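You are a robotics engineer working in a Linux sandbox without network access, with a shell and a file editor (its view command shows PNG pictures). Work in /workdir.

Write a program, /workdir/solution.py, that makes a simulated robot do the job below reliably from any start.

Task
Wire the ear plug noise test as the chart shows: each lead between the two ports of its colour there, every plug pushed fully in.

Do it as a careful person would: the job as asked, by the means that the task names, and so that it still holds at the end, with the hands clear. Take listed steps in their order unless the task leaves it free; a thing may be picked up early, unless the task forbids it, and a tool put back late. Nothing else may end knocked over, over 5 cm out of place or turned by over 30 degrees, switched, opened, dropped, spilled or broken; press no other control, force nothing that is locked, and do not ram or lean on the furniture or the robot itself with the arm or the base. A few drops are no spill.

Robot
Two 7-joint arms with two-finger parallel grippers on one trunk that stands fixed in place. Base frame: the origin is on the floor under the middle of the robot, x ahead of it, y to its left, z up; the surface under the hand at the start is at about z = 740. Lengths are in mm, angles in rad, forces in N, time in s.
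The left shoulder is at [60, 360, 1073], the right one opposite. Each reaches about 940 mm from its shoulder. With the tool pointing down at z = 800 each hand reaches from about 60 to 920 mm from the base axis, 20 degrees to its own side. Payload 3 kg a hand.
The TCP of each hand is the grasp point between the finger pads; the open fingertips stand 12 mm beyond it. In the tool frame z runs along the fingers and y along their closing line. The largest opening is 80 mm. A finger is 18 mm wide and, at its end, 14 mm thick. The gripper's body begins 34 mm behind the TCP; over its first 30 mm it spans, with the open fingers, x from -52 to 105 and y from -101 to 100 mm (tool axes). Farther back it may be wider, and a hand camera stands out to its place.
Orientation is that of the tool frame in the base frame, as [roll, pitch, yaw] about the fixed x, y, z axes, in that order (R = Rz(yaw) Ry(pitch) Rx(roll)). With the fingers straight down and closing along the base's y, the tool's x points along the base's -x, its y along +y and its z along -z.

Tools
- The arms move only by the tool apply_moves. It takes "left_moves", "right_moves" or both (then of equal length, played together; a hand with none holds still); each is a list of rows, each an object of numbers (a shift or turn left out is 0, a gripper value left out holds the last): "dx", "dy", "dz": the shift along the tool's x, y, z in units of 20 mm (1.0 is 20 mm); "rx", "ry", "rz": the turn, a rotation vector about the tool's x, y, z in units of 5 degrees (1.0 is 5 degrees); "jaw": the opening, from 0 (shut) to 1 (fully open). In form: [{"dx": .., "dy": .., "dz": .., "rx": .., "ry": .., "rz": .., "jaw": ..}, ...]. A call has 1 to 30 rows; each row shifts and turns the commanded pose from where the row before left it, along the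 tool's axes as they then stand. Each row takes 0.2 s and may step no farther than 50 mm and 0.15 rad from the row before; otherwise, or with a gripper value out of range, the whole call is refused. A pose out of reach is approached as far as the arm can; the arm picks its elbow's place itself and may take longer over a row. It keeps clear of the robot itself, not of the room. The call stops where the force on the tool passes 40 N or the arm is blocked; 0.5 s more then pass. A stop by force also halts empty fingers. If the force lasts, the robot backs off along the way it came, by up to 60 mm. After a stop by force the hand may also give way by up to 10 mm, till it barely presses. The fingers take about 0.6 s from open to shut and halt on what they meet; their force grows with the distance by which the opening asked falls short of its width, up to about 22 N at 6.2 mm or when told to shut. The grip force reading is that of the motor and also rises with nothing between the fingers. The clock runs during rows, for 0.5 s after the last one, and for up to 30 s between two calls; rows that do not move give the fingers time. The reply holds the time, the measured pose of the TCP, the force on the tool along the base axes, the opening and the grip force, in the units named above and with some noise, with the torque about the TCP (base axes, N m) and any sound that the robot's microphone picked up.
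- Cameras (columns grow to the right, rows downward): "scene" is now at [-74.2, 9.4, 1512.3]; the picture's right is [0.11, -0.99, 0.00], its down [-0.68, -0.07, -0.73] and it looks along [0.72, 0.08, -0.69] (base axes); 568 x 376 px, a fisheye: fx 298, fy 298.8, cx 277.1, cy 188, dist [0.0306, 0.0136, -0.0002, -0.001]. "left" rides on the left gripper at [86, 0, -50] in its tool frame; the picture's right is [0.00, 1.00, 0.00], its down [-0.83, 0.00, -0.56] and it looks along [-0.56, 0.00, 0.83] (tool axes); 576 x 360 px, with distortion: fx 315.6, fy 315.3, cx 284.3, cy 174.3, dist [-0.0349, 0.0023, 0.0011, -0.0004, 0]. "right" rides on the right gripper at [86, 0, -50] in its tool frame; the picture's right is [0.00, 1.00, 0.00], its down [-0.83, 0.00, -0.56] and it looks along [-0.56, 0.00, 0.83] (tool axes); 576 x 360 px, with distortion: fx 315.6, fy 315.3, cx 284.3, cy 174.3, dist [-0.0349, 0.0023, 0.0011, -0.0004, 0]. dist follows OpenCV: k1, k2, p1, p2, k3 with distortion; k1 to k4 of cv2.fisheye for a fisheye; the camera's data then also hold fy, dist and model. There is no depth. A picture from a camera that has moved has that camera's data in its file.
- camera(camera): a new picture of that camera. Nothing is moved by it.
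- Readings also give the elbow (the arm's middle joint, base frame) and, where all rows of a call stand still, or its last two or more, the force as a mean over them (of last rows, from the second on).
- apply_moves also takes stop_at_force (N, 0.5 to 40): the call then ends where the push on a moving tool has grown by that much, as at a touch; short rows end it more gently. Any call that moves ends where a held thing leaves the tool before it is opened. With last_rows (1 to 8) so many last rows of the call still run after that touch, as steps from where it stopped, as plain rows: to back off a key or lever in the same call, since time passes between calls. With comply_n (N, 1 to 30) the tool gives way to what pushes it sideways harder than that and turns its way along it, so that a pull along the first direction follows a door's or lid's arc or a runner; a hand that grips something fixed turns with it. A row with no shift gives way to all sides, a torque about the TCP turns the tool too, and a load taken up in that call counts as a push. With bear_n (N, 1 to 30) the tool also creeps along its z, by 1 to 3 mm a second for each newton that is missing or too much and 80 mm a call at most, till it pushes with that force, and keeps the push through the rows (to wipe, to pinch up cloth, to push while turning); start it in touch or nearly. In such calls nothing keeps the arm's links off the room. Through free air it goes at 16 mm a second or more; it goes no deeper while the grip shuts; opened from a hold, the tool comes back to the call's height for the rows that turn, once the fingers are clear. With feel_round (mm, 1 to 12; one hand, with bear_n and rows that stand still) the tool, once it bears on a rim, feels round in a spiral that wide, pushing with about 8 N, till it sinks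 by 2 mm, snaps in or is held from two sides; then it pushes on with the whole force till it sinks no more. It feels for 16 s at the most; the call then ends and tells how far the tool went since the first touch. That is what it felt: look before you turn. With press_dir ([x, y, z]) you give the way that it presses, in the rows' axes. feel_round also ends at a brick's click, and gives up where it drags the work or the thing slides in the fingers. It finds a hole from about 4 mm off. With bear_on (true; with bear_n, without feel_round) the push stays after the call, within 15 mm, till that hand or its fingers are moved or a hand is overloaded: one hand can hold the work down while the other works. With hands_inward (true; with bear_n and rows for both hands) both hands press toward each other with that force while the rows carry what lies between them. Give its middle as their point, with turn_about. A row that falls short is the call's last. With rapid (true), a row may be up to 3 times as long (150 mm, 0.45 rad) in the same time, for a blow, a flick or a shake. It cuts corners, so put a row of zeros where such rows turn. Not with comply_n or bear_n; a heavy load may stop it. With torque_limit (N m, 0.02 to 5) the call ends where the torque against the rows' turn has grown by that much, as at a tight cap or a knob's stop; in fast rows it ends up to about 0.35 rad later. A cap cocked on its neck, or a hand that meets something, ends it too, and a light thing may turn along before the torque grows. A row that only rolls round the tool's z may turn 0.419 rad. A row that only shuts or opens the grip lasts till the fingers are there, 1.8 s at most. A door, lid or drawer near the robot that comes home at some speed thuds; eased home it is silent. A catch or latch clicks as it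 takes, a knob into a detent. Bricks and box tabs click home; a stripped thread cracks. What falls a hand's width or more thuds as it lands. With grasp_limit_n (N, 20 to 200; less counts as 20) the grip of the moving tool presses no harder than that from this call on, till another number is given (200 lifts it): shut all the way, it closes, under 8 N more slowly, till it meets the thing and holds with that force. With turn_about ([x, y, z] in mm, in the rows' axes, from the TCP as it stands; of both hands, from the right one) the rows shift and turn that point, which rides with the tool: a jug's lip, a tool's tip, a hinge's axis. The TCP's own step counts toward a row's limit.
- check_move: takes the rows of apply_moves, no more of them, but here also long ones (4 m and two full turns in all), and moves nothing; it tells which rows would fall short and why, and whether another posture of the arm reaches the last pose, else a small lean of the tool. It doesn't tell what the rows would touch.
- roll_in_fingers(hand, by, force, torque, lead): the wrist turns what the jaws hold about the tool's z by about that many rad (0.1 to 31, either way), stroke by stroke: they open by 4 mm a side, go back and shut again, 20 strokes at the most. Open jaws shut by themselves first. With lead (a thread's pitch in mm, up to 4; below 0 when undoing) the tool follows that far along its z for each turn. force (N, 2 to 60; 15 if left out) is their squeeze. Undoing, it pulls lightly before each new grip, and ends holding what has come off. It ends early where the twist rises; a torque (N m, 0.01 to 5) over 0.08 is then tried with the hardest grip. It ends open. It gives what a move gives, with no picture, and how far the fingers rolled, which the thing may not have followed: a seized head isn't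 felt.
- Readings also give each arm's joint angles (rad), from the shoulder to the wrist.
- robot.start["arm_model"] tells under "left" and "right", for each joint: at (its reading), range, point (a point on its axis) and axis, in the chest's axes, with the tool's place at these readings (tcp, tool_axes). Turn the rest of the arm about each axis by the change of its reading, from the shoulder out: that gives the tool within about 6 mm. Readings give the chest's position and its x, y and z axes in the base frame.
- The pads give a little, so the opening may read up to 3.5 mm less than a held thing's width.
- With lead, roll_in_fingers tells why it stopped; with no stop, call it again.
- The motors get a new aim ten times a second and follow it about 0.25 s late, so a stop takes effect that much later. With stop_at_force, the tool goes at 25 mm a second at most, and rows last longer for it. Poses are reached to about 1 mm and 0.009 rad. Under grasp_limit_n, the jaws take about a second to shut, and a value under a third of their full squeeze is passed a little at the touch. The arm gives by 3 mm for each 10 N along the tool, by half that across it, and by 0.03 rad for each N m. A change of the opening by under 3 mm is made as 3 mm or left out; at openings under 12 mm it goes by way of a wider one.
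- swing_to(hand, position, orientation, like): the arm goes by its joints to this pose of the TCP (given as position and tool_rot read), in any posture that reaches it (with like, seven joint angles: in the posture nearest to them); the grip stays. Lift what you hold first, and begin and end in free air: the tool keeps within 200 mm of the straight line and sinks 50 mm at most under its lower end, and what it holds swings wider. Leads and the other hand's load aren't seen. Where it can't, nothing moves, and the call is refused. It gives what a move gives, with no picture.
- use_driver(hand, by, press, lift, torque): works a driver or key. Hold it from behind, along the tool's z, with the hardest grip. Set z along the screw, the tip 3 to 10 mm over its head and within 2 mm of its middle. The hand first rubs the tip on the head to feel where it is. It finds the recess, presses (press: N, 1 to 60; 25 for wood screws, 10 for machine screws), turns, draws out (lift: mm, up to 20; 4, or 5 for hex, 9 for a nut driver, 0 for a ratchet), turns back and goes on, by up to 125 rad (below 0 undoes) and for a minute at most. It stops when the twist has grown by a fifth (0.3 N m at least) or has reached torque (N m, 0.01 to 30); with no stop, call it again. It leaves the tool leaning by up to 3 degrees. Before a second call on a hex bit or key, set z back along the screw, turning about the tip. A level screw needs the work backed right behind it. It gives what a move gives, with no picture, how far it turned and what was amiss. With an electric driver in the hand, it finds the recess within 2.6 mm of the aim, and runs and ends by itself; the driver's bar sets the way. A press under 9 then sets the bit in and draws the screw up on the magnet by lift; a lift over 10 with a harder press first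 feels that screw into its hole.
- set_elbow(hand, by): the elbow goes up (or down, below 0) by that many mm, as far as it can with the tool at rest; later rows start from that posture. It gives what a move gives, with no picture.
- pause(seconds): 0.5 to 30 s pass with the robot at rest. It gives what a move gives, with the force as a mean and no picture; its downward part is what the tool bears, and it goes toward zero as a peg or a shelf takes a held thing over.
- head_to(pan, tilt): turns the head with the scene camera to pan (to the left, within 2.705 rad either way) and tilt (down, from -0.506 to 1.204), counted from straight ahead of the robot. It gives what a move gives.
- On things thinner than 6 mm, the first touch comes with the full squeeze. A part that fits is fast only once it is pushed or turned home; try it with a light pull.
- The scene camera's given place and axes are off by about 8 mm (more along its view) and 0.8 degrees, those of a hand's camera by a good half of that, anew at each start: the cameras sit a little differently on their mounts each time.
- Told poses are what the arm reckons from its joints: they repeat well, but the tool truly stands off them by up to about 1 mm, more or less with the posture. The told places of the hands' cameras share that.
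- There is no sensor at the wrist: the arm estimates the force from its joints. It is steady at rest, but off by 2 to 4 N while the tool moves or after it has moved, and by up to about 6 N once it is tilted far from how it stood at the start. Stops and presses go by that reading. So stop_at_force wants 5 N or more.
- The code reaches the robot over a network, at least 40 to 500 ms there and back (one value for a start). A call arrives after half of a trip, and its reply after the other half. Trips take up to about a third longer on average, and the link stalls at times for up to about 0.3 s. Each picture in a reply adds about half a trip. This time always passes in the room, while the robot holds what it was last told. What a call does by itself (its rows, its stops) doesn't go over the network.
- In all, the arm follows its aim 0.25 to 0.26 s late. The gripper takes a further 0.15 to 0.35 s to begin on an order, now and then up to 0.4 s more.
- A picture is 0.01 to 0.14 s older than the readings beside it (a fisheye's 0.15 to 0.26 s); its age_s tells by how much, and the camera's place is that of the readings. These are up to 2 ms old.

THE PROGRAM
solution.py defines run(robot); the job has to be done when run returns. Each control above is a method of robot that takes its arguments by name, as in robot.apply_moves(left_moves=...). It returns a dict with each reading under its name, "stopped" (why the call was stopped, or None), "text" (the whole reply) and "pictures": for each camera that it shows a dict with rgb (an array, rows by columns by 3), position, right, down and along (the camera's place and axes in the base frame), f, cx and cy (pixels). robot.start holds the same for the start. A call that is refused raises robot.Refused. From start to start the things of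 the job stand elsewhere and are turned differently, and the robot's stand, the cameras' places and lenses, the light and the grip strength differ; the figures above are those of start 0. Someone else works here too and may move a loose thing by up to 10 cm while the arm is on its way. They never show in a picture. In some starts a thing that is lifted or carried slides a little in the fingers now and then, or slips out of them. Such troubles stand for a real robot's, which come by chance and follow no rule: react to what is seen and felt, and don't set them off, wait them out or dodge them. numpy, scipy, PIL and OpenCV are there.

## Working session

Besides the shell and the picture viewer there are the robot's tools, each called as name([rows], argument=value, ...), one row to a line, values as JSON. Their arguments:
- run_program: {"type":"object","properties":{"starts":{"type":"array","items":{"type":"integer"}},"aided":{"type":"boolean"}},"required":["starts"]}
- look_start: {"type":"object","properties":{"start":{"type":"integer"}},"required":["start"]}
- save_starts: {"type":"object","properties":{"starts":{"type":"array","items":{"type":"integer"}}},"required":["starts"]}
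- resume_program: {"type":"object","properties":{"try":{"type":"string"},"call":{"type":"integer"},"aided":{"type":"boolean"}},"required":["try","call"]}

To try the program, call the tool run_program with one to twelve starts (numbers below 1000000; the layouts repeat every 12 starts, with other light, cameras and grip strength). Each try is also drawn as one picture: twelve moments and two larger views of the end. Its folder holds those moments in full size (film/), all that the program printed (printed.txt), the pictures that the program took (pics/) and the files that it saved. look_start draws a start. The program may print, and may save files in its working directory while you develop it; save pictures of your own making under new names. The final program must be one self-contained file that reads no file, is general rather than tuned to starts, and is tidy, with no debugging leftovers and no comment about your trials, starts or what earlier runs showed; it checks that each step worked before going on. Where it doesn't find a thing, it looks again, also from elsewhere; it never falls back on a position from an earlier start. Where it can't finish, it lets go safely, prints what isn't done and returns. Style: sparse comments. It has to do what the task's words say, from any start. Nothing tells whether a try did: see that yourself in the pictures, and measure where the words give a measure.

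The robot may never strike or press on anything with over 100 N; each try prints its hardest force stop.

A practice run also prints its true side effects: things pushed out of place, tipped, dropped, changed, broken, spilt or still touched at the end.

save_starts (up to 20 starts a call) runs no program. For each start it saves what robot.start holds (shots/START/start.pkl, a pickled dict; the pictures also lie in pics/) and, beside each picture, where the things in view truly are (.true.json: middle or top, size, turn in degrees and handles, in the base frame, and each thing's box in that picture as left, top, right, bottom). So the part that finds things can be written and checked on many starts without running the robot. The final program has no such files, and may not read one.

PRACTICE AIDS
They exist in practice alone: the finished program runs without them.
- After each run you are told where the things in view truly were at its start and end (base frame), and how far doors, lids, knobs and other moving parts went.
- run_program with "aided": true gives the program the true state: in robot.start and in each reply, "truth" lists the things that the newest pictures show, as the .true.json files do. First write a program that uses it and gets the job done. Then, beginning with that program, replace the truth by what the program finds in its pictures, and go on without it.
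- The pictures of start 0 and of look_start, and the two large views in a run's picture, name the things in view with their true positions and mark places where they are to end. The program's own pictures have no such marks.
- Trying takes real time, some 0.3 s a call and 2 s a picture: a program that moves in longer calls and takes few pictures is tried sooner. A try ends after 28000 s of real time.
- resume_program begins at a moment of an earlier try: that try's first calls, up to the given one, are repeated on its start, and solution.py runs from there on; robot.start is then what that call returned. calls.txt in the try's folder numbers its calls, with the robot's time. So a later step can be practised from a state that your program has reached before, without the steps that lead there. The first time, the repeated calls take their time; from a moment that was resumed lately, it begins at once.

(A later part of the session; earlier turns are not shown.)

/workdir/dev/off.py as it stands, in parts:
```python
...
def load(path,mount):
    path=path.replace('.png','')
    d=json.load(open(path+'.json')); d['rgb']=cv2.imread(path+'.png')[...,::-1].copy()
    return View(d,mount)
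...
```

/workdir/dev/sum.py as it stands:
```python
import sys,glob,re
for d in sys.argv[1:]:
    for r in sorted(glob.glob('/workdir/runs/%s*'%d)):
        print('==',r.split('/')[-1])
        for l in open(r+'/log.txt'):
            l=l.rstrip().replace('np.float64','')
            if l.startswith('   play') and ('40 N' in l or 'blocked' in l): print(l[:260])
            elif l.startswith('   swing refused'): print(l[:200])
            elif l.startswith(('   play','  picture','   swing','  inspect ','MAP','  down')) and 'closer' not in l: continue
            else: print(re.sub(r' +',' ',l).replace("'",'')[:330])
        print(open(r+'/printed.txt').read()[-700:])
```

```bash
cd /workdir; cat src/h_plan.py src/g_hand.py
```

```text
GRIP_TILT = 31.0
GRIP_BACK = 27.0
TAIL = BODY + RELIEF - GRIP_BACK
OVER_CABLE = 2 * CABLE_RADIUS + 0.4

# Cost, distance behind the plug's nose, skew and tilt of the grips from which a plug can go into a socket.
GRIPS = sorted((abs(skew) / 25 + (GRIP_TILT - tilt) / 7 + (GRIP_BACK - behind) / 10, behind, skew, tilt)
               for behind, skew, tilt in product((GRIP_BACK, 21, 16), (0, 15, -15, 29, -29), (GRIP_TILT, 24))
               if behind == 21 or skew == 0)

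# A way to take a lead; `overhang` counts from the end of the plug's relief, below 0 on its body.
# With `lay`, the plug is moved to a better place, where the fingers may change to the hold `regrip`.
Hold = namedtuple("Hold", "pose width opening overhang forward cost lay regrip", defaults=[None, None])


def opening_for(width, play, skew=0):
    return min((width + 18 * np.sin(np.radians(abs(skew))) + play) / np.cos(np.radians(skew)), 80)


def stand_off(tilt):
    """How near to a tall face the TCP may come, for the box on the gripper's side."""
    return 52 * np.cos(np.radians(tilt)) - 41 * np.sin(np.radians(tilt)) + 3


def patch(places, degs, ahead, half):
    """Points that cover a rectangle on the table round each place; `ahead` is its range along the bearing."""
    xs, ys = np.meshgrid(np.linspace(*ahead, int((ahead[1] - ahead[0]) / 5) + 2), np.linspace(-half, half, int(half / 2.5) + 2))
    return (np.asarray(places)[..., None, :] + xs.reshape(-1, 1) * heading(degs)[..., None, :]
            + ys.reshape(-1, 1) * heading(np.add(degs, 90))[..., None, :])


def under_fingers(places, degs, ahead, opening):
    side = heading(np.add(degs, 90)) * (opening / 2 + 7)
    return np.concatenate([patch(places + side, degs, ahead, 7), patch(places - side, degs, ahead, 7)], -2)


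def times_tried(spots, tried, radius):
    return sum(np.linalg.norm((spots - place)[..., :2], axis=-1) < radius for place in tried)


def draw_back(table, plug):
    """The shift that takes a plug backward out from under other cables."""
    ahead = np.arange(-12, BODY / 2 + table.bench.pair(plug.colour)[0].kind.pin + 4, 2.0)
    crossed = table.at(table.gap(plug.colour), plug.middle + np.outer(ahead, heading(plug.deg))) < 1.5
    return -heading(plug.deg) * (ahead[-1] - ahead[crossed].min() + 4 if crossed.any() else 0)


def plan_grip(table, plug):
    """The best hold from which a plug can go straight into its socket, or None if something is in the way.

    In a skewed grip the closing fingers turn the plug into line."""
    bench, kind = table.bench, table.bench.pair(plug.colour)[0].kind
    others, anything, other_plugs = table.gap(plug.colour), table.gap(), table.gap_to_plugs(plug)
    flanks = [patch(plug.middle + s * (kind.radius + 3) * heading(plug.deg + 90), plug.deg, (-12, 12), 0) for s in (-1, 1)]
    if not plug.score or table.enclosed(plug) or max(table.at(others, flank).min() for flank in flanks) < 1.5:
        return None
    back = draw_back(table, plug)
    for cost, behind, skew, tilt in GRIPS:
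        deg, opening = plug.deg + skew, opening_for(2 * kind.radius, 7, skew)
        place = at_height(plug.middle - (behind - BODY / 2) * heading(plug.deg), TABLE + fingertip_drop(tilt))
        if (stand_off(tilt) - behind < min(kind.pin - 5, 14) and within_reach(place, deg, tilt)
                and clearance(bench, [place, place + back], deg, tilt, opening).min() > 4
                and (not skew or bench.distance(place + (behind + kind.pin) * heading(deg)) > 4)
                and table.at(others, patch(place, deg, (-6, 8), opening / 2 + 14)).min() > 0.5
                and table.at(anything, under_fingers(place, deg, (-6, 8), opening + 3)).min() > 0
                and table.at(table.gap_aloft, patch(place, deg, (-8, 14), opening / 2 + 14)).min() > 1
                and table.at(other_plugs, patch(place, deg, (-12, 16), opening / 2 + 16)).min() > 0.5
                and (tilt < GRIP_TILT or table.at(other_plugs, patch(place, deg, (-122, -90), 15)).min() > 2)):
            return Hold(Pose(place, deg, tilt), 2 * kind.radius, opening, behind - BODY - RELIEF, True, cost)
    return None


def plan_pinch(table, plug, on_body, forward, tried):
    """The best way to take a lead by its cable, or by its plug with fingers that may close above other cables.

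    A skewed pinch keeps the wide gripper off the devices."""
    others, anything, enclosed = table.gap(plug.colour), table.gap(), table.enclosed(plug)
    if on_body:
        if enclosed or not plug.score:
            return None
        width, overhangs = 2 * table.bench.pair(plug.colour)[0].kind.radius, np.arange(-35.0, -13, 3)
        spots = plug.middle - np.outer(overhangs + RELIEF + BODY / 2, heading(plug.deg))
        toward, postures = np.full(len(spots), plug.deg), product((0, 15, -15, 30, -30), (0, 24))
        crossed = table.at(others, patch(spots, toward, (-11, 11), 1.5)).min(1) < 1
        aloft = table.at(table.gap_aloft, patch(spots, toward, (-9, 9), width / 2 + 18)).min(1)
        in_way = table.gap_to_plugs(plug)
        extra = np.abs(overhangs + 20) / 25 + 7 * np.clip(1 - aloft / 4, 0, 1) + np.where(crossed, np.inf, 0)
    else:
        index = np.arange(enclosed + 3, min(len(plug.cable) - 2, 62))
        index = index[table.bench.margin(plug.cable[index]) > -8]
        if not len(index):
            return None
        width, overhangs, spots = 2 * CABLE_RADIUS, plug.unseen + 4.0 * index, plug.cable[index]
        chords = plug.cable[index - 2] - plug.cable[index + 2]
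        toward = np.degrees(np.arctan2(chords[:, 1], chords[:, 0]))
        postures = product((0, 25, -25, 45, -45, 58, -58, 69, -69), (8, 16, 24))
        in_way = np.minimum(others, table.gap_to_plugs())
        extra = 0.3 + index / 9 + (np.maximum(index - 20, 0) / 12.5) ** 2
    extra = extra + 1.5 * times_tried(spots, tried, 14)
    best = None
    for skew, tilt in postures:
        opening = opening_for(width, 7 if on_body else 10.6, skew)
        places = spots + np.outer(TABLE + fingertip_drop(tilt) - spots[:, 2], UP)
        degs = toward + skew + (0 if forward else 180)
        room = clearance(table.bench, places, degs, tilt, opening)
        landing = table.at(anything, under_fingers(places, degs, (-8, 8), opening + 3 * on_body)).min(1)
        swept = patch(places, degs, (-9, 9), opening / 2 + 14)
        free = table.at(in_way, swept).min(1)
        blocked = (room < 4) | (free < 1) | ~within_reach(places, degs, tilt)
        if on_body:
            landing = np.where((landing < 0.7) | (table.at(others, swept).min(1) < 1), 0, 4)
            places[landing == 0, 2] += OVER_CABLE
        cost = (extra + (skew / (30 if on_body else 55)) ** 2 + tilt / 100 + np.clip(1 - room / 12, 0, 1)
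                + np.clip(1 - landing / 4, 0, 1) + np.clip(1 - free / 5, 0, 1))
        cost[blocked | (landing < 0.7) & (tilt > 0)] = np.inf
        i = cost.argmin()
        if np.isfinite(cost[i]) and (best is None or cost[i] < best.cost):
            best = Hold(Pose(places[i], degs[i], tilt), width, opening, overhangs[i], forward, cost[i])
    return best


def anchor(bench, colour):
    """Where the cable leaves the end that is plugged in, if one is."""
    return next((s.out(BODY + RELIEF + 25) for s in bench.pair(colour) if s.filled), None)


def strain(socket, mate):
    """How much a lead's loose end, `mate`, is pulled or pushed about when the other goes into this socket."""
    return abs(np.linalg.norm(socket.out(65) - mate.middle) - 350) / 50


def far_end(table, plug):
    """Where the other end of a plug's lead lies, and how much lead there is up to it."""
    fixed, mate, edge = anchor(table.bench, plug.colour), table.mate(plug), table.hangs_at(plug.colour)
    if fixed is not None:
        return fixed, CABLE_LENGTH + TAIL - 25
    if edge is not None and plug.score:
        return edge, min(np.linalg.norm(plug.middle - edge) + 60, CABLE_LENGTH)
    if mate:
        return mate.middle, CABLE_LENGTH + TAIL + 25
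    return plug.cable[-1], 4.0 * len(plug.cable) + TAIL


def plan_lay(table, plug, hold, goal, tried):
    """The pose for letting go of a lead so that its plug lies free, if possible on the way to `goal`; and its cost.

    A springy cable bows outward between its ends, so each spot has one bearing at which the plug stays.
    One that lies on the inner side now will push its plug toward the table's edge."""
    bench, kind, tilt = table.bench, table.bench.pair(plug.colour)[0].kind, hold.pose.tilt if hold.overhang < 0 else 8
    (low, high), (root, length), loose = bench.limits, far_end(table, plug), anchor(bench, plug.colour) is None
    spots = lattice(bench.point(0, 0, TABLE + fingertip_drop(GRIP_TILT)), heading(bench.deg + 90), np.arange(low[0], high[0], 6),
                    -heading(bench.deg), np.arange(56, high[1], 4)).reshape(-1, 3)
    span = np.linalg.norm((spots - root)[:, :2], axis=1)
    along = np.degrees(np.arctan2(spots[:, 1] - root[1], spots[:, 0] - root[0]))
    side, bow = np.sign(wrap(bench.deg - along)), 2 * np.sqrt(np.clip(1 - span / length, 0, 1))
    degs, bend = along + side * np.degrees(bow), side * np.degrees(bow) * max(hold.overhang - 20, 0) / length
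    bulge = bench.out((spots + root) / 2 + (0.28 * length * bow)[:, None] * heading(along - 90 * side))
    ends, tips = spots - (TAIL + hold.overhang) * heading(degs - bend), spots + (GRIP_BACK + kind.pin) * heading(degs)
    turns = degs - 2 * bend + (0 if hold.forward else 180)
    inside = heading(along + 90 * side) @ (plug.cable[min(20, len(plug.cable) - 1):70].mean(0) - root)
    drift = 8 + 0.3 * max(hold.overhang - 25, 0) + np.clip(inside - 30, 0, None) * (0.2 + np.degrees(bow) / 80)
    drift = np.outer(drift, -heading(bench.deg))
    margin = np.minimum(bench.margin(ends + drift), bench.margin(tips + drift))
    keep = within_reach(spots, degs, GRIP_TILT) & within_reach(ends, turns, 0) & (bench.distance(tips) > 16)
    keep &= (margin > 0) & (span > 120) & (span < length + (100 if loose else -25))
    if not keep.any():
        return None, np.inf
    others, plugs = table.gap(plug.colour), table.gap_to_plugs(plug)

    def crowding(image, ahead, half, wanted):
        return np.clip(1 - table.at(image, patch(spots[keep], degs[keep], ahead, half)).min(1) / wanted, 0, 1)

    way, eased = np.linalg.norm(spots - plug.middle, axis=1), min(330 if loose else 250, np.linalg.norm(plug.middle - root))
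    if loose and plug.score and table.hangs_at(plug.colour) is not None:
        eased = length
    cost = (way / 300 + (way / 350) ** 2 + np.linalg.norm(spots - goal, axis=1) / 400 + 4 * np.clip(1 - margin / 45, 0, 1) ** 1.5
            + np.clip(bulge - high[1] - 25, 0, None) / 40 + np.clip(span - length, 0, None) / 50
            + np.clip(eased - span, 0, None) / 45 + 2 * times_tried(spots, tried, 25))
    cost[~keep] = np.inf
    cost[keep] += (4 * crowding(others, (-6, 9), kind.radius + 18, 12) + 2 * crowding(others, (9, GRIP_BACK), 5, 8)
                   + 0.3 * crowding(others, (GRIP_BACK, GRIP_BACK + kind.pin), 0, 8)
                   + 3 * crowding(plugs, (-TAIL - min(hold.overhang, 60) - 50, GRIP_BACK + kind.pin), 0, 30)
                   + 2.5 * crowding(plugs, (-122, -90), 0, 42)
                   + 4 * crowding(table.gap_aloft, (-60, GRIP_BACK + kind.pin), 0, 20)
                   + 2 * crowding(table.gap_busy, (-120, GRIP_BACK), 0, 30)
                   + 5 * crowding(table.gap_to_loops(plug.colour), (-150, GRIP_BACK), 0, 45))
    best = np.argsort(cost)[:2000]
    room = np.minimum(*(clearance(bench, spots[best], degs[best] + off, GRIP_TILT, 22) for off in (-10, 10)))
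    cost = cost[best] + 3 * np.clip(1 - room / 15, 0, 2)
    cost[clearance(bench, ends[best], turns[best], tilt, 25) < 10] = np.inf
    i = best[cost.argmin()]
    return Pose(at_height(ends[i], TABLE + fingertip_drop(tilt) + 6), turns[i], tilt), cost.min()


def pinches(table, plug, tried):
    options = (plan_pinch(table, plug, on_body, forward, tried) for on_body, forward in product((True, False), repeat=2))
    return [pinch for pinch in options if pinch is not None]


def plan_regrip(table, plug, pinch):
    """The grip for its socket that a plug allows once it is laid from a pinch on its body, or None."""
    middle = pinch.lay.place + (pinch.overhang + RELIEF + BODY / 2) * heading(pinch.lay.deg)
    laid = plug._replace(middle=middle, deg=pinch.lay.deg, cable=middle[None])
    grip = plan_grip(table.without(plug.colour), laid) if pinch.overhang < 0 and pinch.forward else None
    return grip if grip is not None and grip.pose.deg == laid.deg else None


def plan_fetch(table, later, plug, goal, tried):
    """The best pinch of a plug's lead, with the place to lay it so that it is free in the map `later`; or None."""
    options = []
    for pinch in pinches(table, plug, tried):
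        if all(pinch.cost < o.cost - 0.5 for o in options):
            lay, cost = plan_lay(later, plug, pinch, goal, tried)
            if np.isfinite(cost):
                pinch = pinch._replace(lay=lay, cost=pinch.cost + cost)
                regrip = plan_regrip(table, plug, pinch) if later is table else None
                options.append(pinch._replace(regrip=regrip, cost=pinch.cost - 1.5 * bool(regrip)))
    return min(options, key=lambda o: o.cost, default=None)


def shut_in(table, later, plug):
    """Whether a plug is hard to get at in the map `later`, and much easier now."""
    out = table.bench.out(plug.middle)
    if out < 175 and later.at(later.gap_to_loops(plug.colour), plug.middle) < 30:
        return True
    if out > 150 or plan_grip(later, plug) is not None:
        return False
    now, then = (min((pinch.cost for pinch in pinches(t, plug, [])), default=np.inf) for t in (table, later))
    log('  shut in?', plug.colour, table.bench.left(plug.middle).round(), '%.1f %.1f' % (now, then))  #DBG
    return then > max(now + 2, 6)


Pose = namedtuple("Pose", "place deg tilt")

SHOULDER = np.array([60.0, 360.0, 1073.0])
REACH = 790.0
WRIST_RANGE = (-195.0, 88.0)


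def wrist_turn(deg):
    """The same bearing, counted so that the wrist never turns through its stop."""
    return wrap(deg - np.mean(WRIST_RANGE)) + np.mean(WRIST_RANGE)


def shifted(pose, by):
    return pose._replace(place=pose.place + by)


def to_wrist(places, degs, tilts):
    return places - 215 * tool(degs, tilts)[..., 2] - SHOULDER


def within_reach(places, degs, tilts):
    turns = wrist_turn(degs)
    return (turns > WRIST_RANGE[0]) & (turns < WRIST_RANGE[1]) & (np.linalg.norm(to_wrist(places, degs, tilts), axis=-1) < REACH)


def drawn_in(pose):
    """The pose, drawn level toward the shoulder if it lies beyond the arm's reach."""
    arm = to_wrist(*pose)
    return shifted(pose, -at_height(arm, 0) * max(1 - np.sqrt(REACH**2 - arm[2] ** 2) / np.hypot(*arm[:2]), 0))


def fingertip_drop(tilt):
    return 12 * np.cos(np.radians(tilt)) + 9 * np.abs(np.sin(np.radians(tilt)))


def hand_outline(opening):
    """Points on the gripper, its side box, its camera and the wrist, in tool axes."""
    def spread(sections, ys):
        return [(x, y, z) for x, z in sections for y in ys]

    half = opening / 2
    ring = np.radians(np.arange(0, 360, 20))
    return np.array(spread([(-20, -34), (-10, -34), (0, -34), (10, -34), (20, -34), (-30, -70), (30, -70), (-30, -100)],
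                           np.linspace(-101, 101, 25))
                    + spread([(-52, -41), (-36, -41), (-52, -63), (-52, -85)], np.linspace(-20, 20, 5))
                    + spread([(93, -48), (105, -67), (72, -62), (87, -82), (55, -90)], (-15, 0, 15))
                    + spread([(-9, 12), (9, 12), (-10, -3), (10, -3)], (-half - 15, -half, half, half + 15))
                    + spread([(-11, -18), (11, -18)], (-half - 26, -half - 13, -half, half, half + 13, half + 26))
                    + [(45 * np.cos(a), 45 * np.sin(a), z) for a in ring for z in (-112, -140, -170)])


def clearance(bench, places, degs, tilts, opening):
    """The gap between the hand at each of these poses and the devices with their plugs."""
    points = np.asarray(places)[..., None, :] + hand_outline(opening) @ np.swapaxes(tool(degs, tilts), -1, -2)
    return bench.distance(points).min(-1)


class Hand:
    def __init__(self, robot, side):
        self.robot, self.side, self.reply = robot, side, robot.start
        self.aim = self.place, self.axes
        self.pose = Pose(self.place, bearing(np.cross(self.axes[:, 1], UP)), 0.0)
        self.snaps = 0

    def read(self, name):
        return np.array(self.reply[f"{self.side}_{name}"], float)

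    @property
    def place(self):
        return self.read("position")

    @property
    def axes(self):
        return Rotation.from_euler("xyz", self.read("tool_rot")).as_matrix()

    @property
    def opening(self):
        return float(self.read("opening"))

    def rows(self, poses, step, turn=0.14):
        (place, axes), last, rows = self.aim, self.pose._replace(place=self.aim[0]), []
        for pose in poses:
            sweep = wrist_turn(pose.deg) - wrist_turn(last.deg)
            parts = int(np.ceil(max(np.linalg.norm(pose.place - last.place) / step,
                                    np.radians(np.hypot(sweep, pose.tilt - last.tilt)) / turn, 1)))
            for f in np.arange(1, parts + 1) / parts:
                shift = last.place + f * (pose.place - last.place) - place
                goal = tool(last.deg + f * sweep, last.tilt + f * (pose.tilt - last.tilt))
                spin = Rotation.from_matrix(axes.T @ goal).as_rotvec()
                pieces = int(np.linalg.norm(spin) / (turn + 0.005)) + 1
                for _ in range(pieces):
                    numbers = np.concatenate([axes.T @ shift / 20, np.degrees(spin) / 5]) / pieces
                    rows.append(dict(zip(("dx", "dy", "dz", "rx", "ry", "rz"), numbers.tolist())))
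                    place, axes = place + shift / pieces, axes @ Rotation.from_rotvec(spin / pieces).as_matrix()
            last = pose
        return rows

    def play(self, rows, **options):
        for i in range(0, len(rows), 30):
            self.reply = self.robot.apply_moves(**{f"{self.side}_moves": rows[i:i + 30]}, **options)
            log('   play', len(rows), options, self.place, 'F', self.read('contact_force'), 'op', self.opening, 'q', self.read('joint angles'), self.reply.get('heard', ''), str(self.reply['stopped'] or '').replace('the force on the tool changed by as much as was asked','TOUCH')[:260], quiet=True)  #DBG
            self.snaps += "snap" in str(self.reply.get("heard"))
            if self.reply["stopped"]:
                return False
        return True

    def can_reach(self, pose):
        rows = self.rows([pose], 150, 0.4)
        return "fall short" not in self.robot.check_move(**{f"{self.side}_moves": rows})["text"]

    def go(self, *poses, opening=None, step=45):
        """Moves through free air; raises Setback if the hand doesn't get there."""
        for _ in range(3):
            rows = self.rows(poses, step)
            if opening is not None:
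                rows[0]["jaw"] = opening / 80
            arrived = self.play(rows)
            self.pose, poses = poses[-1], poses[-1:]
            self.aim = self.pose.place, tool(self.pose.deg, self.pose.tilt)
            turned_off = Rotation.from_matrix(self.axes.T @ self.aim[1]).magnitude()
            if arrived and np.linalg.norm(self.place - self.pose.place) < 2.2 and turned_off < 0.02:
                return
            self.aim = self.place, self.axes
            if not arrived:
                break
        self.stay()
        raise Setback("the hand did not get to where it was sent")

    def stay(self):
        """Takes the measured pose as the one to go on from."""
        deg = bearing(np.cross(self.axes[:, 1], UP))
        self.aim = self.place, self.axes
        self.pose = Pose(self.place, deg, np.degrees(np.arctan2(self.axes[:, 2] @ heading(deg), -self.axes[2, 2])))

    def tow(self, poses):
        """Moves slowly with a lead in hand; if that pulls twice at the same spot, backs off and raises Setback."""
        way, done, last_stop = [self.pose, *poses], 0, np.full(3, np.inf)
        while not self.play(self.rows(way[done + 1:] or way[-1:], 26), stop_at_force=9):
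            self.stay()
            done += int(np.argmin([np.linalg.norm(pose.place - self.place) for pose in way[done:]]))
            if self.opening < 0.5:
                raise Setback("the lead slipped out of the fingers")
            if np.linalg.norm(self.place - last_stop) < 20:
                self.go(way[max(done - 2, 0)], step=12)
                raise Setback("the lead is caught on something")
            last_stop = self.place
        self.pose, self.aim = way[-1], (way[-1].place, tool(way[-1].deg, way[-1].tilt))
        if np.linalg.norm(self.place - self.pose.place) > 2.2:
            self.stay()
            self.go(way[-1], step=20)

    def swing(self, pose, rolled=False):
        """Goes to a pose by the joints and tells whether the arm could.

        It ends with the elbow up, or else `rolled` over, in which posture the fingers can point farther ahead."""
        azimuth, axes = np.radians(bearing(pose.place - SHOULDER)), tool(pose.deg, pose.tilt)
        like = [-azimuth, 0.1, 0.0, 2.0, 0.0, 1.3, np.radians(wrist_turn(pose.deg)) - azimuth]
        if rolled:
            like = [-azimuth - 1.2, 1.2, 1.1, 2.2, -2.4, 0.8, 1.3]
        try:
            self.reply = self.robot.swing_to(hand=self.side, position=pose.place.tolist(), like=like,
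                                             orientation=Rotation.from_matrix(axes).as_euler("xyz").tolist())
        except self.robot.Refused as e:
            log('   swing refused', e)  #DBG
            return False
        log('   swing', self.place - pose.place, np.degrees(Rotation.from_matrix(self.axes.T @ axes).as_rotvec()), 'q', self.read('joint angles'), self.reply['stopped'] or '')  #DBG
        if self.reply["stopped"]:
            self.stay()
            return False
        self.aim, self.pose = (pose.place, axes), pose
        return True

    def settle(self, pose):
        """Goes to a pose and takes out what the arm's own tracking leaves over."""
        self.go(pose, step=20)
        for _ in range(3):
            if np.linalg.norm(self.place - pose.place) > 0.5:
                self.aim = self.place, self.aim[1]
                self.go(pose)

    def feel(self, by, force, step=2.0, ease=0.0):
        """Moves straight, creeping over the last `ease` mm, until the push has grown by `force`; tells whether it did."""
        start, shares = self.aim[0], 1 - np.linspace(ease, 0, int(ease / 0.7) + 1) / np.linalg.norm(by)
        free = self.play(self.rows([self.pose._replace(place=start + f * by) for f in shares], step), stop_at_force=force)
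        done = 1.0 if free else (self.place - start) @ by / (by @ by)
        self.aim = start + done * by, tool(self.pose.deg, self.pose.tilt)
        self.pose = self.pose._replace(place=self.aim[0])
        return not free

    def rock(self, pivot):
        """Leans round a point in a spiral that dies away, keeping up whatever push there is."""
        (place, deg, tilt), rounds = self.pose, np.arange(1, 21) / 8
        leans = 4 * (1 - rounds / rounds[-1]) * np.exp(2j * np.pi * rounds)
        lever = tool(deg, tilt).T @ (self.place - pivot)
        poses = [Pose(place + (tool(d, t) - tool(deg, tilt)) @ lever, d, t) for d, t in zip(deg + leans.real, tilt + leans.imag)]
        if not self.play(self.rows(poses, 45)):
            self.stay()

    def grip(self, opening):
        if not self.play([{"jaw": opening / 80}]):
            self.stay()
            self.play([{"jaw": opening / 80}])
        return self.opening
```

```bash
cd /workdir; grep -n "trouble with plug in hand" runs/044_start139/log.txt | head -20; n=$(grep -n "trouble with plug in hand" runs/044_start139/log.txt | head -1 | cut -d: -f1); sed -n "$((n-22)),$((n+2))p" runs/044_start139/log.txt | cut -c1-330
```

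```text
839:  trouble with plug in hand: the hand did not get to where it was sent
893:  trouble with plug in hand: the hand did not get to where it was sent
949:  trouble with plug in hand: the hand did not get to where it was sent
1004:  trouble with plug in hand: the hand did not get to where it was sent
1057:  trouble with plug in hand: the hand did not get to where it was sent
1284:  trouble with plug in hand: the hand did not get to where it was sent
1337:  trouble with plug in hand: the hand did not get to where it was sent
1387:  trouble with plug in hand: the hand did not get to where it was sent
1626:  trouble with plug in hand: the hand did not get to where it was sent
1690:  trouble with plug in hand: the hand did not get to where it was sent
1755:  trouble with plug in hand: the hand did not get to where it was sent
   play 1 {} [763.8 319.9 775.2] F [1.1 0.3 1.7] op 18.7 q [ 0.2  0.8 -0.1  1.9  0.3 -0.1 -0.1]  
   play 18 {'stop_at_force': 6} [763.3 320.3 755.3] F [-0.6  0.   2.8] op 18.7 q [ 0.2  0.9 -0.1  1.8  0.3 -0.1 -0.1]  stopped in row 18 (left hand): TOUCH; the commanded pose now lies on the row's line, as far along as the tool got
  down: off [-0.6 -0.3  0.4]
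  grip yellow 230.0 189.0 2 skew 0 tilt 31 behind 27 -> speaker INPUT back 0
   play 1 {} [763.2 320.3 755.4] F [-0.7 -0.1  3.2] op 10.8 q [ 0.2  0.9 -0.1  1.8  0.3 -0.1 -0.1]  
   play 16 {'stop_at_force': 9} [878.1 305.9 834.3] F [-0.7  2.   1.9] op 10.8 q [-0.4  1.2  0.6  1.1 -0.1  0.7 -1.2]  
   play 1 {} [878.3 305.4 820.1] F [0.2 1.8 2.7] op 10.8 q [-0.4  1.2  0.6  1.1 -0.1  0.7 -1.2]  
  picture 104 left
  held [-3.4 -1.8  0.6] 0.64
  ring off left -0.85 up -0.23 like 0.62 score 0.67
   play 2 {} [892.3 313.2 819. ] F [-0.7  1.   1.3] op 10.8 q [-0.3  1.3  0.6  0.9 -0.1  0.8 -1.2]  
  picture 105 left
  held [-2.7 -2.   0.4] 0.59
  ring off left -1.29 up 0.58 like 0.67 score 0.42
   play 3 {} [864.  298.2 819. ] F [0.7 0.1 1.8] op 10.8 q [-0.4  1.2  0.6  1.2 -0.1  0.7 -1.2]  
  picture 106 left
  held [-2.8 -1.8  1.2] 0.61
  ring off left -0.87 up 0.99 like 0.96 score 0.99
   play 3 {'stop_at_force': 9} [903.4 260.8 790. ] F [0.5 0.1 1.5] op 10.8 q [-0.2  1.5  0.6  0.6 -0.1  0.9 -1.2]  
   play 1 {} [906.1 253.2 790.2] F [-0.8  1.9  0.6] op 10.8 q [-0.1  1.5  0.6  0.5 -0.1  0.9 -1.2]  
   play 1 {} [906.1 253.4 790.2] F [-0.8  1.9  0.6] op 10.8 q [-0.1  1.5  0.6  0.5 -0.1  0.9 -1.2]  
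   play 1 {} [906.1 253.4 790.2] F [-0.8  1.8  0.5] op 10.8 q [-0.1  1.5  0.6  0.5 -0.1  0.9 -1.2]  
  trouble with plug in hand: the hand did not get to where it was sent
  picture 107 left
   play 18 {'stop_at_force': 9} [785.2 316.6 831.1] F [0.9 1.3 1.8] op 10.8 q [ 0.3  0.8 -0.2  1.8  0.4  0.  -0.1]  
```

```bash
cd /workdir; python3 dev/sum.py 044_start139 | grep -v "ring off\|push back\|shut in\|inspect\|^ push \[" | cut -c1-220 | tail -150 | head -120; grep -n "speaker \[" runs/044_start139/log.txt; python3 -c "
import pickle
s=pickle.load(open('shots/0/start.pkl','rb'))
for j in s['arm_model']['left']['joints'] if 'joints' in s['arm_model']['left'] else s['arm_model']['left']: print(j)
print(s['arm_model']['left'])
"
```

```text
 held [-0.6 -2.5 0.2] 0.64
 poke 0 0 depth 8.3 side -0.1 up 0.1
 pushed level meter RIGHT slid -3.9 short 4.4 F [-3.8 1.3 -0.2]
 new grip 3.9
 pushed level meter RIGHT snap slid -3.4 short 0.0 F [-3.2 -3.8 0.9]
options [(r, 242, 107, 36, 0, 0), (y, 212, 188, 44, 0, 0), (y, -246, 194, -136, 0, 0), (g, 173, 133, 44, 1, 0), (g, -287, 139, -137, 1, 0)]
 grip red 232.0 107.0 38 skew 0 tilt 31 behind 27 -> test ears RIGHT back 0
 held [ 0.6 -1.9 -0.5] 0.72
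 held [-1.2 -1.8 -0.1] 0.73
 poke 0 0 depth 7.9 side -0.2 up -0.1
 pushed test ears RIGHT snap slid -1.3 short 0.0 F [-3.4 0.4 1.2]
options [(y, 212, 187, 44, 0, 0), (y, -247, 194, -137, 0, 0), (g, -287, 139, -136, 0, 0), (g, 173, 133, 43, 0, 0)]
 grip green -274.0 141.0 -137 skew 0 tilt 31 behind 27 -> level meter POWER back 0
 held [ 0.1 -2. -0.3] 0.58
 held [ 0. -1.6 0.2] 0.58
 poke 0 0 depth 3.8 side -0.7 up -0.0
 again depth 5.7 False F [-1.8 0.7 -0.1]
 pushed level meter POWER snap slid 0.3 short 0.0 F [-2. -0.1 0.8]
options [(y, 212, 187, 44, 0, 0), (y, -246, 195, -136, 0, 0), (g, 171, 132, 37, 0, 0)]
 grip green 161.0 132.0 36 skew 0 tilt 31 behind 27 -> battery pack POWER back 0
 held [ 1.4 -2.2 -0. ] 0.51
 held [ 1.8 -1.9 -0. ] 0.48
 poke 0 0 depth 0.7 side -0.6 up -0.5
 again depth 3.3 False F [-2.5 -0.7 2. ]
 pushed battery pack POWER snap slid -3.0 short 0.0 F [-4.4 0.4 1.8]
options [(y, 212, 187, 42, 0, 0), (y, -246, 196, -129, 0, 0)]
 lay yellow at (-130, 174, -82) regrip
 pinch -243.0 197.0 deg -129 tilt 0 open 19 over -20 fwd True cost 1.3
 regrip: off [ 0. -0.3 0.5]
 grip yellow -123.0 184.0 -82 skew 47 tilt 31 behind 27 -> level meter TONE back 0
 held [-1.7 -2.2 -0.1] 0.59
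 held [-3.4 -2. 0.1] 0.61
 poke 0 0 depth 1.5 side 0.3 up -0.4
 again depth 7.8 False F [-4.1 -1. 1.2]
 pushed level meter TONE snap slid -0.6 short 0.0 F [-7.4 -0.8 1.3]
options [(y, 238, 183, 4, 0, 0)]
 grip yellow 230.0 189.0 2 skew 0 tilt 31 behind 27 -> speaker INPUT back 0
 held [-3.4 -1.8 0.6] 0.64
 held [-2.7 -2. 0.4] 0.59
 held [-2.8 -1.8 1.2] 0.61
 trouble with plug in hand: the hand did not get to where it was sent
SETBACK the hand did not get to where it was sent
options [(y, 252, 166, -2, 0, 0)]
 grip yellow 244.0 173.0 -2 skew 0 tilt 31 behind 27 -> speaker INPUT back 0
 held [-6.6 -2.5 1.8] 0.58
 trouble with plug in hand: the hand did not get to where it was sent
SETBACK the hand did not get to where it was sent
options [(y, 262, 148, -6, 0, 0)]
 grip yellow 255.0 157.0 -5 skew 0 tilt 31 behind 27 -> speaker INPUT back 0
 held [-1.5 -2. -0. ] 0.57
 held [-3.8 -1.8 0.9] 0.59
 held [-5. -1.6 2.4] 0.58
 trouble with plug in hand: the hand did not get to where it was sent
SETBACK the hand did not get to where it was sent
options [(y, 274, 132, -6, 0, 0)]
 grip yellow 267.0 139.0 -6 skew 0 tilt 31 behind 27 -> speaker INPUT back 0
 held [-4.6 -2.1 0.8] 0.65
 held [-7.4 -1.5 1.5] 0.63
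 held [-3.9 -1.8 1.5] 0.63
 trouble with plug in hand: the hand did not get to where it was sent
SETBACK the hand did not get to where it was sent
options [(y, 279, 116, -10, 0, 0)]
 grip yellow 272.0 126.0 -9 skew 0 tilt 31 behind 27 -> speaker INPUT back 0
 held [-0. -2. 0.4] 0.58
 trouble with plug in hand: the hand did not get to where it was sent
SETBACK the hand did not get to where it was sent
options [(y, 281, 117, -9, 0, 0)]
 lay yellow at (301, 154, 12) regrip
 pinch 282.0 115.0 deg -9 tilt 24 open 19 over -26 fwd True cost -0.7
 regrip: off [ 0.6 -0.7 0.6]
 grip yellow 291.0 160.0 12 skew 21 tilt 31 behind 27 -> speaker INPUT back 0
 held [-6.6 -2.1 1.8] 0.67
 held [-6.4 -1.9 1.1] 0.66
 held [-6.8 -2.5 1.4] 0.64
 poke 0 0 depth -2.5 side -3.5 up 1.3
 rock
 rock
 pushed speaker INPUT slid 4.6 short 0.0 F [-1.5 0.7 3.5]
options [(y, 245, 72, -52, 0, 0)]
 grip yellow 247.0 84.0 -52 skew 0 tilt 31 behind 27 -> speaker INPUT back 0
 held [-6.1 -2. 0.5] 0.67
 held [-5.1 -1.7 1.4] 0.64
 held [-5.5 -1.9 0.7] 0.65
 trouble with plug in hand: the hand did not get to where it was sent
SETBACK the hand did not get to where it was sent
options [(y, 260, 99, -28, 0, 0)]
 grip yellow 255.0 110.0 -27 skew 0 tilt 31 behind 27 -> speaker INPUT back 0
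 held [-4.9 -1.6 0.5] 0.56
 held [-6.7 -2.3 2. ] 0.59
 trouble with plug in hand: the hand did not get to where it was sent
SETBACK the hand did not get to where it was sent
options [(y, 266, 99, -24, 0, 0)]
 grip yellow 261.0 110.0 -24 skew 0 tilt 31 behind 27 -> speaker INPUT back 0
 held [-3.7 -1.9 0.1] 0.63
 trouble with plug in hand: the hand did not get to where it was sent
SETBACK the hand did not get to where it was sent
SETBACK the hand did not get to where it was sent
options [(y, 296, 51, -45, 0, 0)]
 grip yellow 296.0 64.0 -44 skew 0 tilt 31 behind 27 -> speaker INPUT back 0
 held [-6.9 -1.9 1.5] 0.64
 held [-7.7 -2.2 1.5] 0.63
 held [-7.9 -2. 1.5] 0.60
 poke 0 0 depth -3.1 side -3.1 up 0.5
 rock
 rock
 pushed speaker INPUT slid -3.3 short 0.0 F [-0.5 -0.7 1.4]
 new grip 3.3
SETBACK the yellow lead is not in the fingers
options [(y, 243, 106, -51, 0, 0)]
 grip yellow 244.0 119.0 -50 skew 0 tilt 31 behind 27 -> speaker INPUT back 0
 held [-8. -1.7 1.3] 0.61
 held [-6.6 -1.9 1.7] 0.61
 held [-9. -2.2 2.6] 0.61
 trouble with plug in hand: the hand did not get to where it was sent
SETBACK the hand did not get to where it was sent
options [(y, 257, 100, -25, 0, 0)]
 lay yellow at (295, 153, 11) regrip
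 pinch 259.0 94.0 deg -26 tilt 24 open 19 over -32 fwd True cost -0.4
 regrip: off [0.9 0.1 0.5]
 grip yellow 285.0 160.0 11 skew 36 tilt 31 behind 27 -> speaker INPUT back 0
29:  speaker [901.4 231.7 781. ] -40.4
131:  speaker [930.5 212.5 780.3] -61.2
at
range
point
axis
slides
tcp
tool_axes
{'at': [0.05236, -0.54053, 0.03211, 2.58518, 0.01833, 1.09659, 0.07121], 'range': [[-2.86234, 2.86234], [-1.72788, 1.72788], [-2.86234, 2.86234], [0.10472, 3.03687], [-2.86234, 2.86234], [-0.57596, 3.12414], [-3.64774, 2.07694]], 'point': [[60.0, 360.0, 0.0], [60.0, 360.0, 0.0], [-102.4, 368.5, 270.9], [-31.9, 362.2, 313.4], [346.3, 333.6, 211.5], [346.3, 333.6, 211.5], [434.1, 327.3, 104.5]], 'axis': [[0.0, 0.0, -1.0], [0.0523, 0.9986, 0.0], [0.5139, -0.0269, -0.8574], [0.0797, 0.9967, 0.0165], [-0.8875, 0.0635, 0.4564], [0.0714, 0.9974, 0.0002], [-0.0002, -0.0002, 1.0]], 'slides': [False, False, False, False, False, False, False], 'tcp': [434.1, 327.4, 4.5], 'tool_axes': [[-1.0, 0.0003, -0.0002], [0.0003, 1.0, 0.0002], [0.0002, 0.0002, -1.0]]}
```

```bash
cd /workdir; sed -n 1060,1180p runs/044_start139/log.txt | cut -c1-260
```

```text
   play 15 {'stop_at_force': 8} [839.2 304.4 761.1] F [-0.5  1.8  3.3] op 10.8 q [ 0.2  1.  -0.1  1.5  0.2  0.1 -0.1]  
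SETBACK the hand did not get to where it was sent
  picture 145 left
   play 1 {} [839.2 304.4 761.1] F [-0.5  1.6  3.3] op 20.9 q [ 0.2  1.  -0.1  1.5  0.2  0.1 -0.1]  
   play 4 {} [839.4 303.9 816.3] F [-1.1  1.4  0.6] op 20.9 q [ 0.2  0.9 -0.1  1.6  0.2  0.1 -0.1]  
   play 1 {} [839.4 304.  816.3] F [-1.1  1.3  0.6] op 79.9 q [ 0.2  0.9 -0.1  1.6  0.2  0.1 -0.1]  
   play 3 {} [834.8 308.  861. ] F [0.5 1.5 2.1] op 79.9 q [ 0.2  0.9 -0.2  1.3  0.2  0.8 -0.1]  
  picture 146 left
   play 4 {} [811.2 332.7 970.8] F [-0.9  2.8  2.6] op 79.9 q [ 0.2  0.6 -0.2  1.4  0.1  0.9 -0.1]  
   swing [-0.  -0.3 -0.4] [-0.1  0.1  0. ] q [ 0.2  0.7 -0.1  1.1 -0.1  1.5 -0.7] 
  picture 147 left
   swing [-0.2  0.1  0.1] [-0.   0.2  0. ] q [ 0.4  0.3 -0.   1.8 -0.1  1.3 -0.4] 
  picture 148 left
   swing [0.6 0.4 0.3] [-0.1  0.1  0. ] q [ 0.6  0.1  0.1  2.  -0.   1.2 -0. ] 
  picture 149 left
  inspect test ears LEFT [-2.  -0.5  2. ] 0.63
  inspect test ears RIGHT [-1.5  1.   2. ] 0.68
  inspect level meter TONE [-1.  0.  0.] 0.68
  inspect level meter LEFT [-1.5 -0.5  0. ] 0.59
  inspect level meter RIGHT [-1.  0.  2.] 0.67
  inspect level meter POWER [-2. -1.  0.] 0.64
  inspect battery pack POWER [-1.  0.  0.] 0.64
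MAP map32_survey clock 1221.2
options [('y', 281, 117, -9, 0, 0)]
   play 12 {} [855.1 302.7 880.5] F [-0.5  3.1  1.6] op 79.9 q [ 0.2  0.9 -0.2  1.2  0.2  0.9 -0.2]  
  picture 150 left
MAP map33_close clock 1229.3
   play 2 {} [853.  302.7 844.2] F [-0.1  1.6  1.7] op 18.7 q [ 0.2  0.9 -0.1  1.4  0.3  0.4 -0.3]  
   play 1 {} [853.7 302.9 802.1] F [-0.4  1.1  3.2] op 18.7 q [ 0.2  1.  -0.1  1.4  0.3  0.4 -0.3]  
   play 1 {} [852.6 303.7 797.2] F [-1.1  0.4  3.5] op 18.7 q [ 0.2  1.  -0.1  1.4  0.3  0.3 -0.3]  
   play 1 {} [852.6 303.  799.3] F [-0.8  0.7  1.5] op 18.7 q [ 0.2  1.  -0.1  1.4  0.3  0.3 -0.3]  
   play 3 {'stop_at_force': 9} [852.3 302.7 776.4] F [-2.1  0.6  3.7] op 18.7 q [ 0.2  1.  -0.1  1.4  0.3  0.3 -0.3]  
   play 1 {} [852.6 302.7 774.7] F [-1.4  0.8  2.8] op 18.7 q [ 0.2  1.  -0.1  1.4  0.3  0.3 -0.3]  
   play 1 {} [853.4 302.8 774.9] F [-2.3  1.   2.5] op 18.7 q [ 0.2  1.  -0.1  1.4  0.3  0.3 -0.3]  
   play 1 {} [852.  303.9 773.8] F [-1.6  0.2  2.3] op 18.7 q [ 0.2  1.  -0.1  1.4  0.3  0.3 -0.3]  
   play 1 {} [853.5 302.7 774.8] F [-1.3  1.   1.4] op 18.7 q [ 0.2  1.  -0.1  1.4  0.3  0.3 -0.3]  
   play 18 {'stop_at_force': 6} [853.6 303.  755.2] F [0.  2.2 2.5] op 18.7 q [ 0.2  1.1 -0.1  1.3  0.3  0.3 -0.3]  stopped in row 18 (left hand): TOUCH; the commanded pose now lies on the row's line, as far along as the tool got
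  down: off [ 0.7 -0.1  0.6]
  lay yellow at (301, 154, 12) regrip
  pinch 282.0 115.0 deg -9 tilt 24 open 19 over -26 fwd True cost -0.7
   play 1 {} [853.5 303.  755.2] F [0.1 2.1 2.3] op 10.8 q [ 0.2  1.1 -0.1  1.3  0.3  0.3 -0.3]  
   play 12 {'stop_at_force': 9} [844.5 345.5 778.1] F [0.5 1.4 1.2] op 10.8 q [ 0.3  1.  -0.3  1.4  0.3  0.3  0.1]  
  picture 151 left
   play 5 {'stop_at_force': 8} [841.8 344.6 756.4] F [0.6 0.5 1.8] op 10.8 q [ 0.3  1.1 -0.3  1.4  0.3  0.3  0.1]  
   play 1 {} [841.7 344.6 756.4] F [0.6 0.5 2. ] op 21.8 q [ 0.3  1.1 -0.3  1.4  0.3  0.3  0.1]  
   play 4 {} [828.7 341.7 758.5] F [-0.9  1.1  1.5] op 21.8 q [ 0.3  1.  -0.3  1.5  0.4  0.1  0.1]  
   play 6 {'stop_at_force': 6} [828.5 341.4 755.5] F [-0.5  1.8  3.7] op 21.8 q [ 0.3  1.1 -0.3  1.5  0.4  0.1  0.1]  stopped in row 6 (left hand): TOUCH; the commanded pose now lies on the row's line, as far along as the tool got
  regrip: off [ 0.6 -0.7  0.6]
  picture 152 left
  grip yellow 291.0 160.0 12 skew 21 tilt 31 behind 27 -> speaker INPUT back 0
   play 1 {} [828.5 341.4 755.5] F [-0.2  2.1  3.2] op 11.0 q [ 0.3  1.1 -0.3  1.5  0.4  0.1  0.1]  
   play 18 {'stop_at_force': 9} [879.7 305.6 833.4] F [-1.   2.2  2. ] op 11.0 q [-0.3  1.2  0.5  1.1  0.1  0.8 -1.2]  
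   play 1 {} [880.1 305.9 818.9] F [-1.7  2.5  2.6] op 11.0 q [-0.3  1.2  0.5  1.   0.1  0.8 -1.2]  
  picture 153 left
  held [-6.6 -2.1  1.8] 0.67
  ring off left -0.98 up 0.65 like 0.67 score 0.54
   play 2 {} [893.8 313.1 818.7] F [-1.2  1.   1.3] op 11.0 q [-0.3  1.3  0.5  0.9  0.   0.8 -1.2]  
  picture 154 left
  held [-6.4 -1.9  1.1] 0.66
   play 3 {} [866.1 298.6 818.9] F [0.8 2.6 0.2] op 11.0 q [-0.3  1.1  0.5  1.2  0.1  0.7 -1.2]  
  picture 155 left
  held [-6.8 -2.5  1.4] 0.64
  ring off left -1.46 up 0.80 like 0.95 score 0.97
   play 3 {'stop_at_force': 9} [906.3 258.  787.7] F [-1.7  2.7  3.3] op 11.0 q [-0.1  1.5  0.5  0.5  0.1  0.9 -1.2]  
   play 1 {} [906.5 256.  787.4] F [-1.4  2.6  2.5] op 11.0 q [-0.1  1.5  0.5  0.5  0.   0.9 -1.2]  
   play 1 {} [908.6 251.7 788.8] F [-0.7  2.1  2.4] op 11.0 q [-0.1  1.5  0.5  0.5  0.   0.9 -1.2]  
   play 1 {} [908.6 251.8 788.9] F [-0.7  2.2  2.4] op 11.0 q [-0.1  1.5  0.5  0.5  0.   0.9 -1.2]  
   play 1 {} [907.7 250.9 787.8] F [-0.8  1.5  1.4] op 11.0 q [-0.1  1.5  0.5  0.5  0.   0.9 -1.2]  
   play 1 {} [907.7 251.  788. ] F [-0.8  1.6  1.4] op 11.0 q [-0.1  1.5  0.5  0.5  0.   0.9 -1.2]  
   play 1 {} [908.2 252.1 788.2] F [-1.4  0.8  1.6] op 11.0 q [-0.1  1.5  0.5  0.5  0.   0.9 -1.2]  
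   play 1 {} [908.4 252.  788.1] F [-1.4  1.   1.5] op 11.0 q [-0.1  1.5  0.5  0.5  0.   0.9 -1.2]  
   play 14 {'stop_at_force': 6} [908.1 247.4 789.5] F [-0.7  2.2  1.4] op 11.0 q [-0.1  1.6  0.5  0.4  0.   0.9 -1.2]  
  poke 0 0 depth -2.5 side -3.5 up 1.3
  push [-16.5  -3.5   1.3]  F [-2.3  0.4  1.4]
   play 1 {'stop_at_force': 30} [907.9 247.3 788.5] F [-5.1  6.   2.8] op 11.0 q [-0.1  1.5  0.5  0.5  0.   0.9 -1.2]  
  push [-16.5  -3.7   0.3]  F [-7.7 -1.6  2.8]
   play 1 {'stop_at_force': 30} [907.9 247.3 788.6] F [-5.1  6.1  2.6] op 11.0 q [-0.1  1.5  0.5  0.5  0.   0.9 -1.2]  
  push [-16.5  -3.7   0.4]  F [-7.8 -1.5  2.6]
   play 1 {'stop_at_force': 30} [908.  247.3 788.1] F [-10.2   8.9   4.1] op 11.0 q [-0.1  1.5  0.6  0.5 -0.   0.9 -1.2]  
  push [-16.4  -3.6  -0.1]  F [-12.7  -4.7   4.1]
   play 1 {'stop_at_force': 30} [908.1 247.4 788.2] F [-8.1  7.4  3.1] op 11.0 q [-0.1  1.5  0.6  0.5 -0.   0.9 -1.2]  
  push [-16.5  -3.5  -0. ]  F [-10.4  -3.5   3.1]
   play 1 {'stop_at_force': 30} [908.1 247.3 788.4] F [-8.9 10.4  1.7] op 11.0 q [-0.1  1.5  0.6  0.5 -0.1  0.9 -1.2]  
  push [-16.4  -3.5   0.2]  F [-13.4  -2.8   1.7]
   play 1 {'stop_at_force': 30} [908.1 247.3 788.4] F [-8.6 10.5  1.7] op 11.0 q [-0.1  1.5  0.6  0.5 -0.1  0.9 -1.2]  
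  push [-16.4  -3.5   0.2]  F [-13.3  -2.5   1.7]
   play 1 {'stop_at_force': 30} [907.9 247.1 788.7] F [-11.5  11.4   2. ] op 11.0 q [-0.1  1.6  0.6  0.4 -0.1  0.9 -1.2]  
  push [-16.3  -3.8   0.5]  F [-15.5  -4.6   2. ]
   play 1 {'stop_at_force': 30} [907.9 247.1 788.7] F [-10.2  11.1   2. ] op 11.0 q [-0.1  1.6  0.6  0.4 -0.1  0.9 -1.2]  
  push [-16.3  -3.8   0.5]  F [-14.6  -3.6   2. ]
   play 1 {'stop_at_force': 30} [908.  247.2 788.7] F [-12.1  12.7   2.3] op 11.0 q [-0.1  1.6  0.6  0.4 -0.1  0.9 -1.2]  
  push [-16.4  -3.6   0.5]  F [-17.   -4.5   2.3]
   play 1 {'stop_at_force': 30} [908.  247.2 788.7] F [-12.   12.8   2.2] op 11.0 q [-0.1  1.6  0.6  0.4 -0.1  0.9 -1.2]  
  push [-16.4  -3.6   0.5]  F [-17.   -4.4   2.2]
   play 1 {'stop_at_force': 30} [908.  247.2 788.7] F [-12.1  12.8   2.2] op 11.0 q [-0.1  1.6  0.6  0.4 -0.1  0.9 -1.2]  
  push [-16.4  -3.6   0.5]  F [-17.   -4.4   2.2]
   play 1 {'stop_at_force': 30} [908.  247.2 788.7] F [-12.   12.7   2.2] op 11.0 q [-0.1  1.6  0.6  0.4 -0.1  0.9 -1.2]  
  push [-16.4  -3.6   0.5]  F [-16.9  -4.4   2.2]
   play 1 {'stop_at_force': 30} [908.1 247.2 788.6] F [-11.   11.7   2.4] op 11.0 q [-0.1  1.5  0.6  0.5 -0.1  0.9 -1.2]  
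  push [-16.3  -3.5   0.4]  F [-15.6  -4.    2.4]
   play 1 {'stop_at_force': 30} [908.1 247.2 788.6] F [-11.   11.7   2.5] op 11.0 q [-0.1  1.5  0.6  0.5 -0.1  0.9 -1.2]  
  push [-16.3  -3.5   0.4]  F [-15.6  -4.    2.5]
   play 1 {'stop_at_force': 30} [908.1 247.2 788.7] F [-11.8  13.3   1.5] op 11.0 q [-0.1  1.5  0.6  0.5 -0.1  0.9 -1.2]  
  push [-16.3  -3.5   0.5]  F [-17.3  -3.9   1.5]
   play 1 {'stop_at_force': 30} [908.1 247.2 788.7] F [-11.7  13.3   1.5] op 11.0 q [-0.1  1.5  0.6  0.5 -0.1  0.9 -1.2]  
  push [-16.3  -3.5   0.5]  F [-17.3  -3.9   1.5]
   play 1 {'stop_at_force': 30} [908.1 247.2 788.7] F [-11.8  13.2   1.5] op 11.0 q [-0.1  1.5  0.6  0.5 -0.1  0.9 -1.2]  
  push [-16.3  -3.5   0.5]  F [-17.3  -4.    1.5]
   play 1 {'stop_at_force': 30} [908.1 247.2 788.7] F [-11.7  13.3   1.6] op 11.0 q [-0.1  1.5  0.6  0.5 -0.1  0.9 -1.2]  
  push [-16.3  -3.5   0.5]  F [-17.3  -3.9   1.6]
   play 1 {'stop_at_force': 30} [908.1 247.2 788.7] F [-11.7  13.2   1.5] op 11.0 q [-0.1  1.5  0.6  0.5 -0.1  0.9 -1.2]  
  push [-16.3  -3.5   0.5]  F [-17.2  -3.9   1.5]
   play 1 {'stop_at_force': 30} [908.1 247.2 788.7] F [-11.7  13.2   1.5] op 11.0 q [-0.1  1.5  0.6  0.5 -0.1  0.9 -1.2]  
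  push [-16.3  -3.5   0.5]  F [-17.2  -3.9   1.5]
   play 1 {'stop_at_force': 30} [908.1 247.2 788.7] F [-11.7  13.3   1.6] op 11.0 q [-0.1  1.5  0.6  0.5 -0.1  0.9 -1.2]  
  push [-16.3  -3.5   0.5]  F [-17.3  -3.9   1.6]
   play 1 {'stop_at_force': 30} [908.1 247.2 788.7] F [-11.7  13.3   1.5] op 11.0 q [-0.1  1.5  0.6  0.5 -0.1  0.9 -1.2]  
  push [-16.3  -3.5   0.5]  F [-17.3  -3.9   1.5]
   play 1 {'stop_at_force': 30} [908.  247.  788.8] F [-8.2 13.4  0.2] op 11.0 q [-0.1  1.5  0.5  0.6 -0.   0.8 -1.2]  
  push [-16.2  -3.7   0.6]  F [-15.7  -0.7   0.2]
   play 1 {'stop_at_force': 30} [907.9 246.9 788.9] F [-8.4 13.3  0.3] op 11.0 q [-0.1  1.5  0.5  0.6 -0.   0.8 -1.2]  
```

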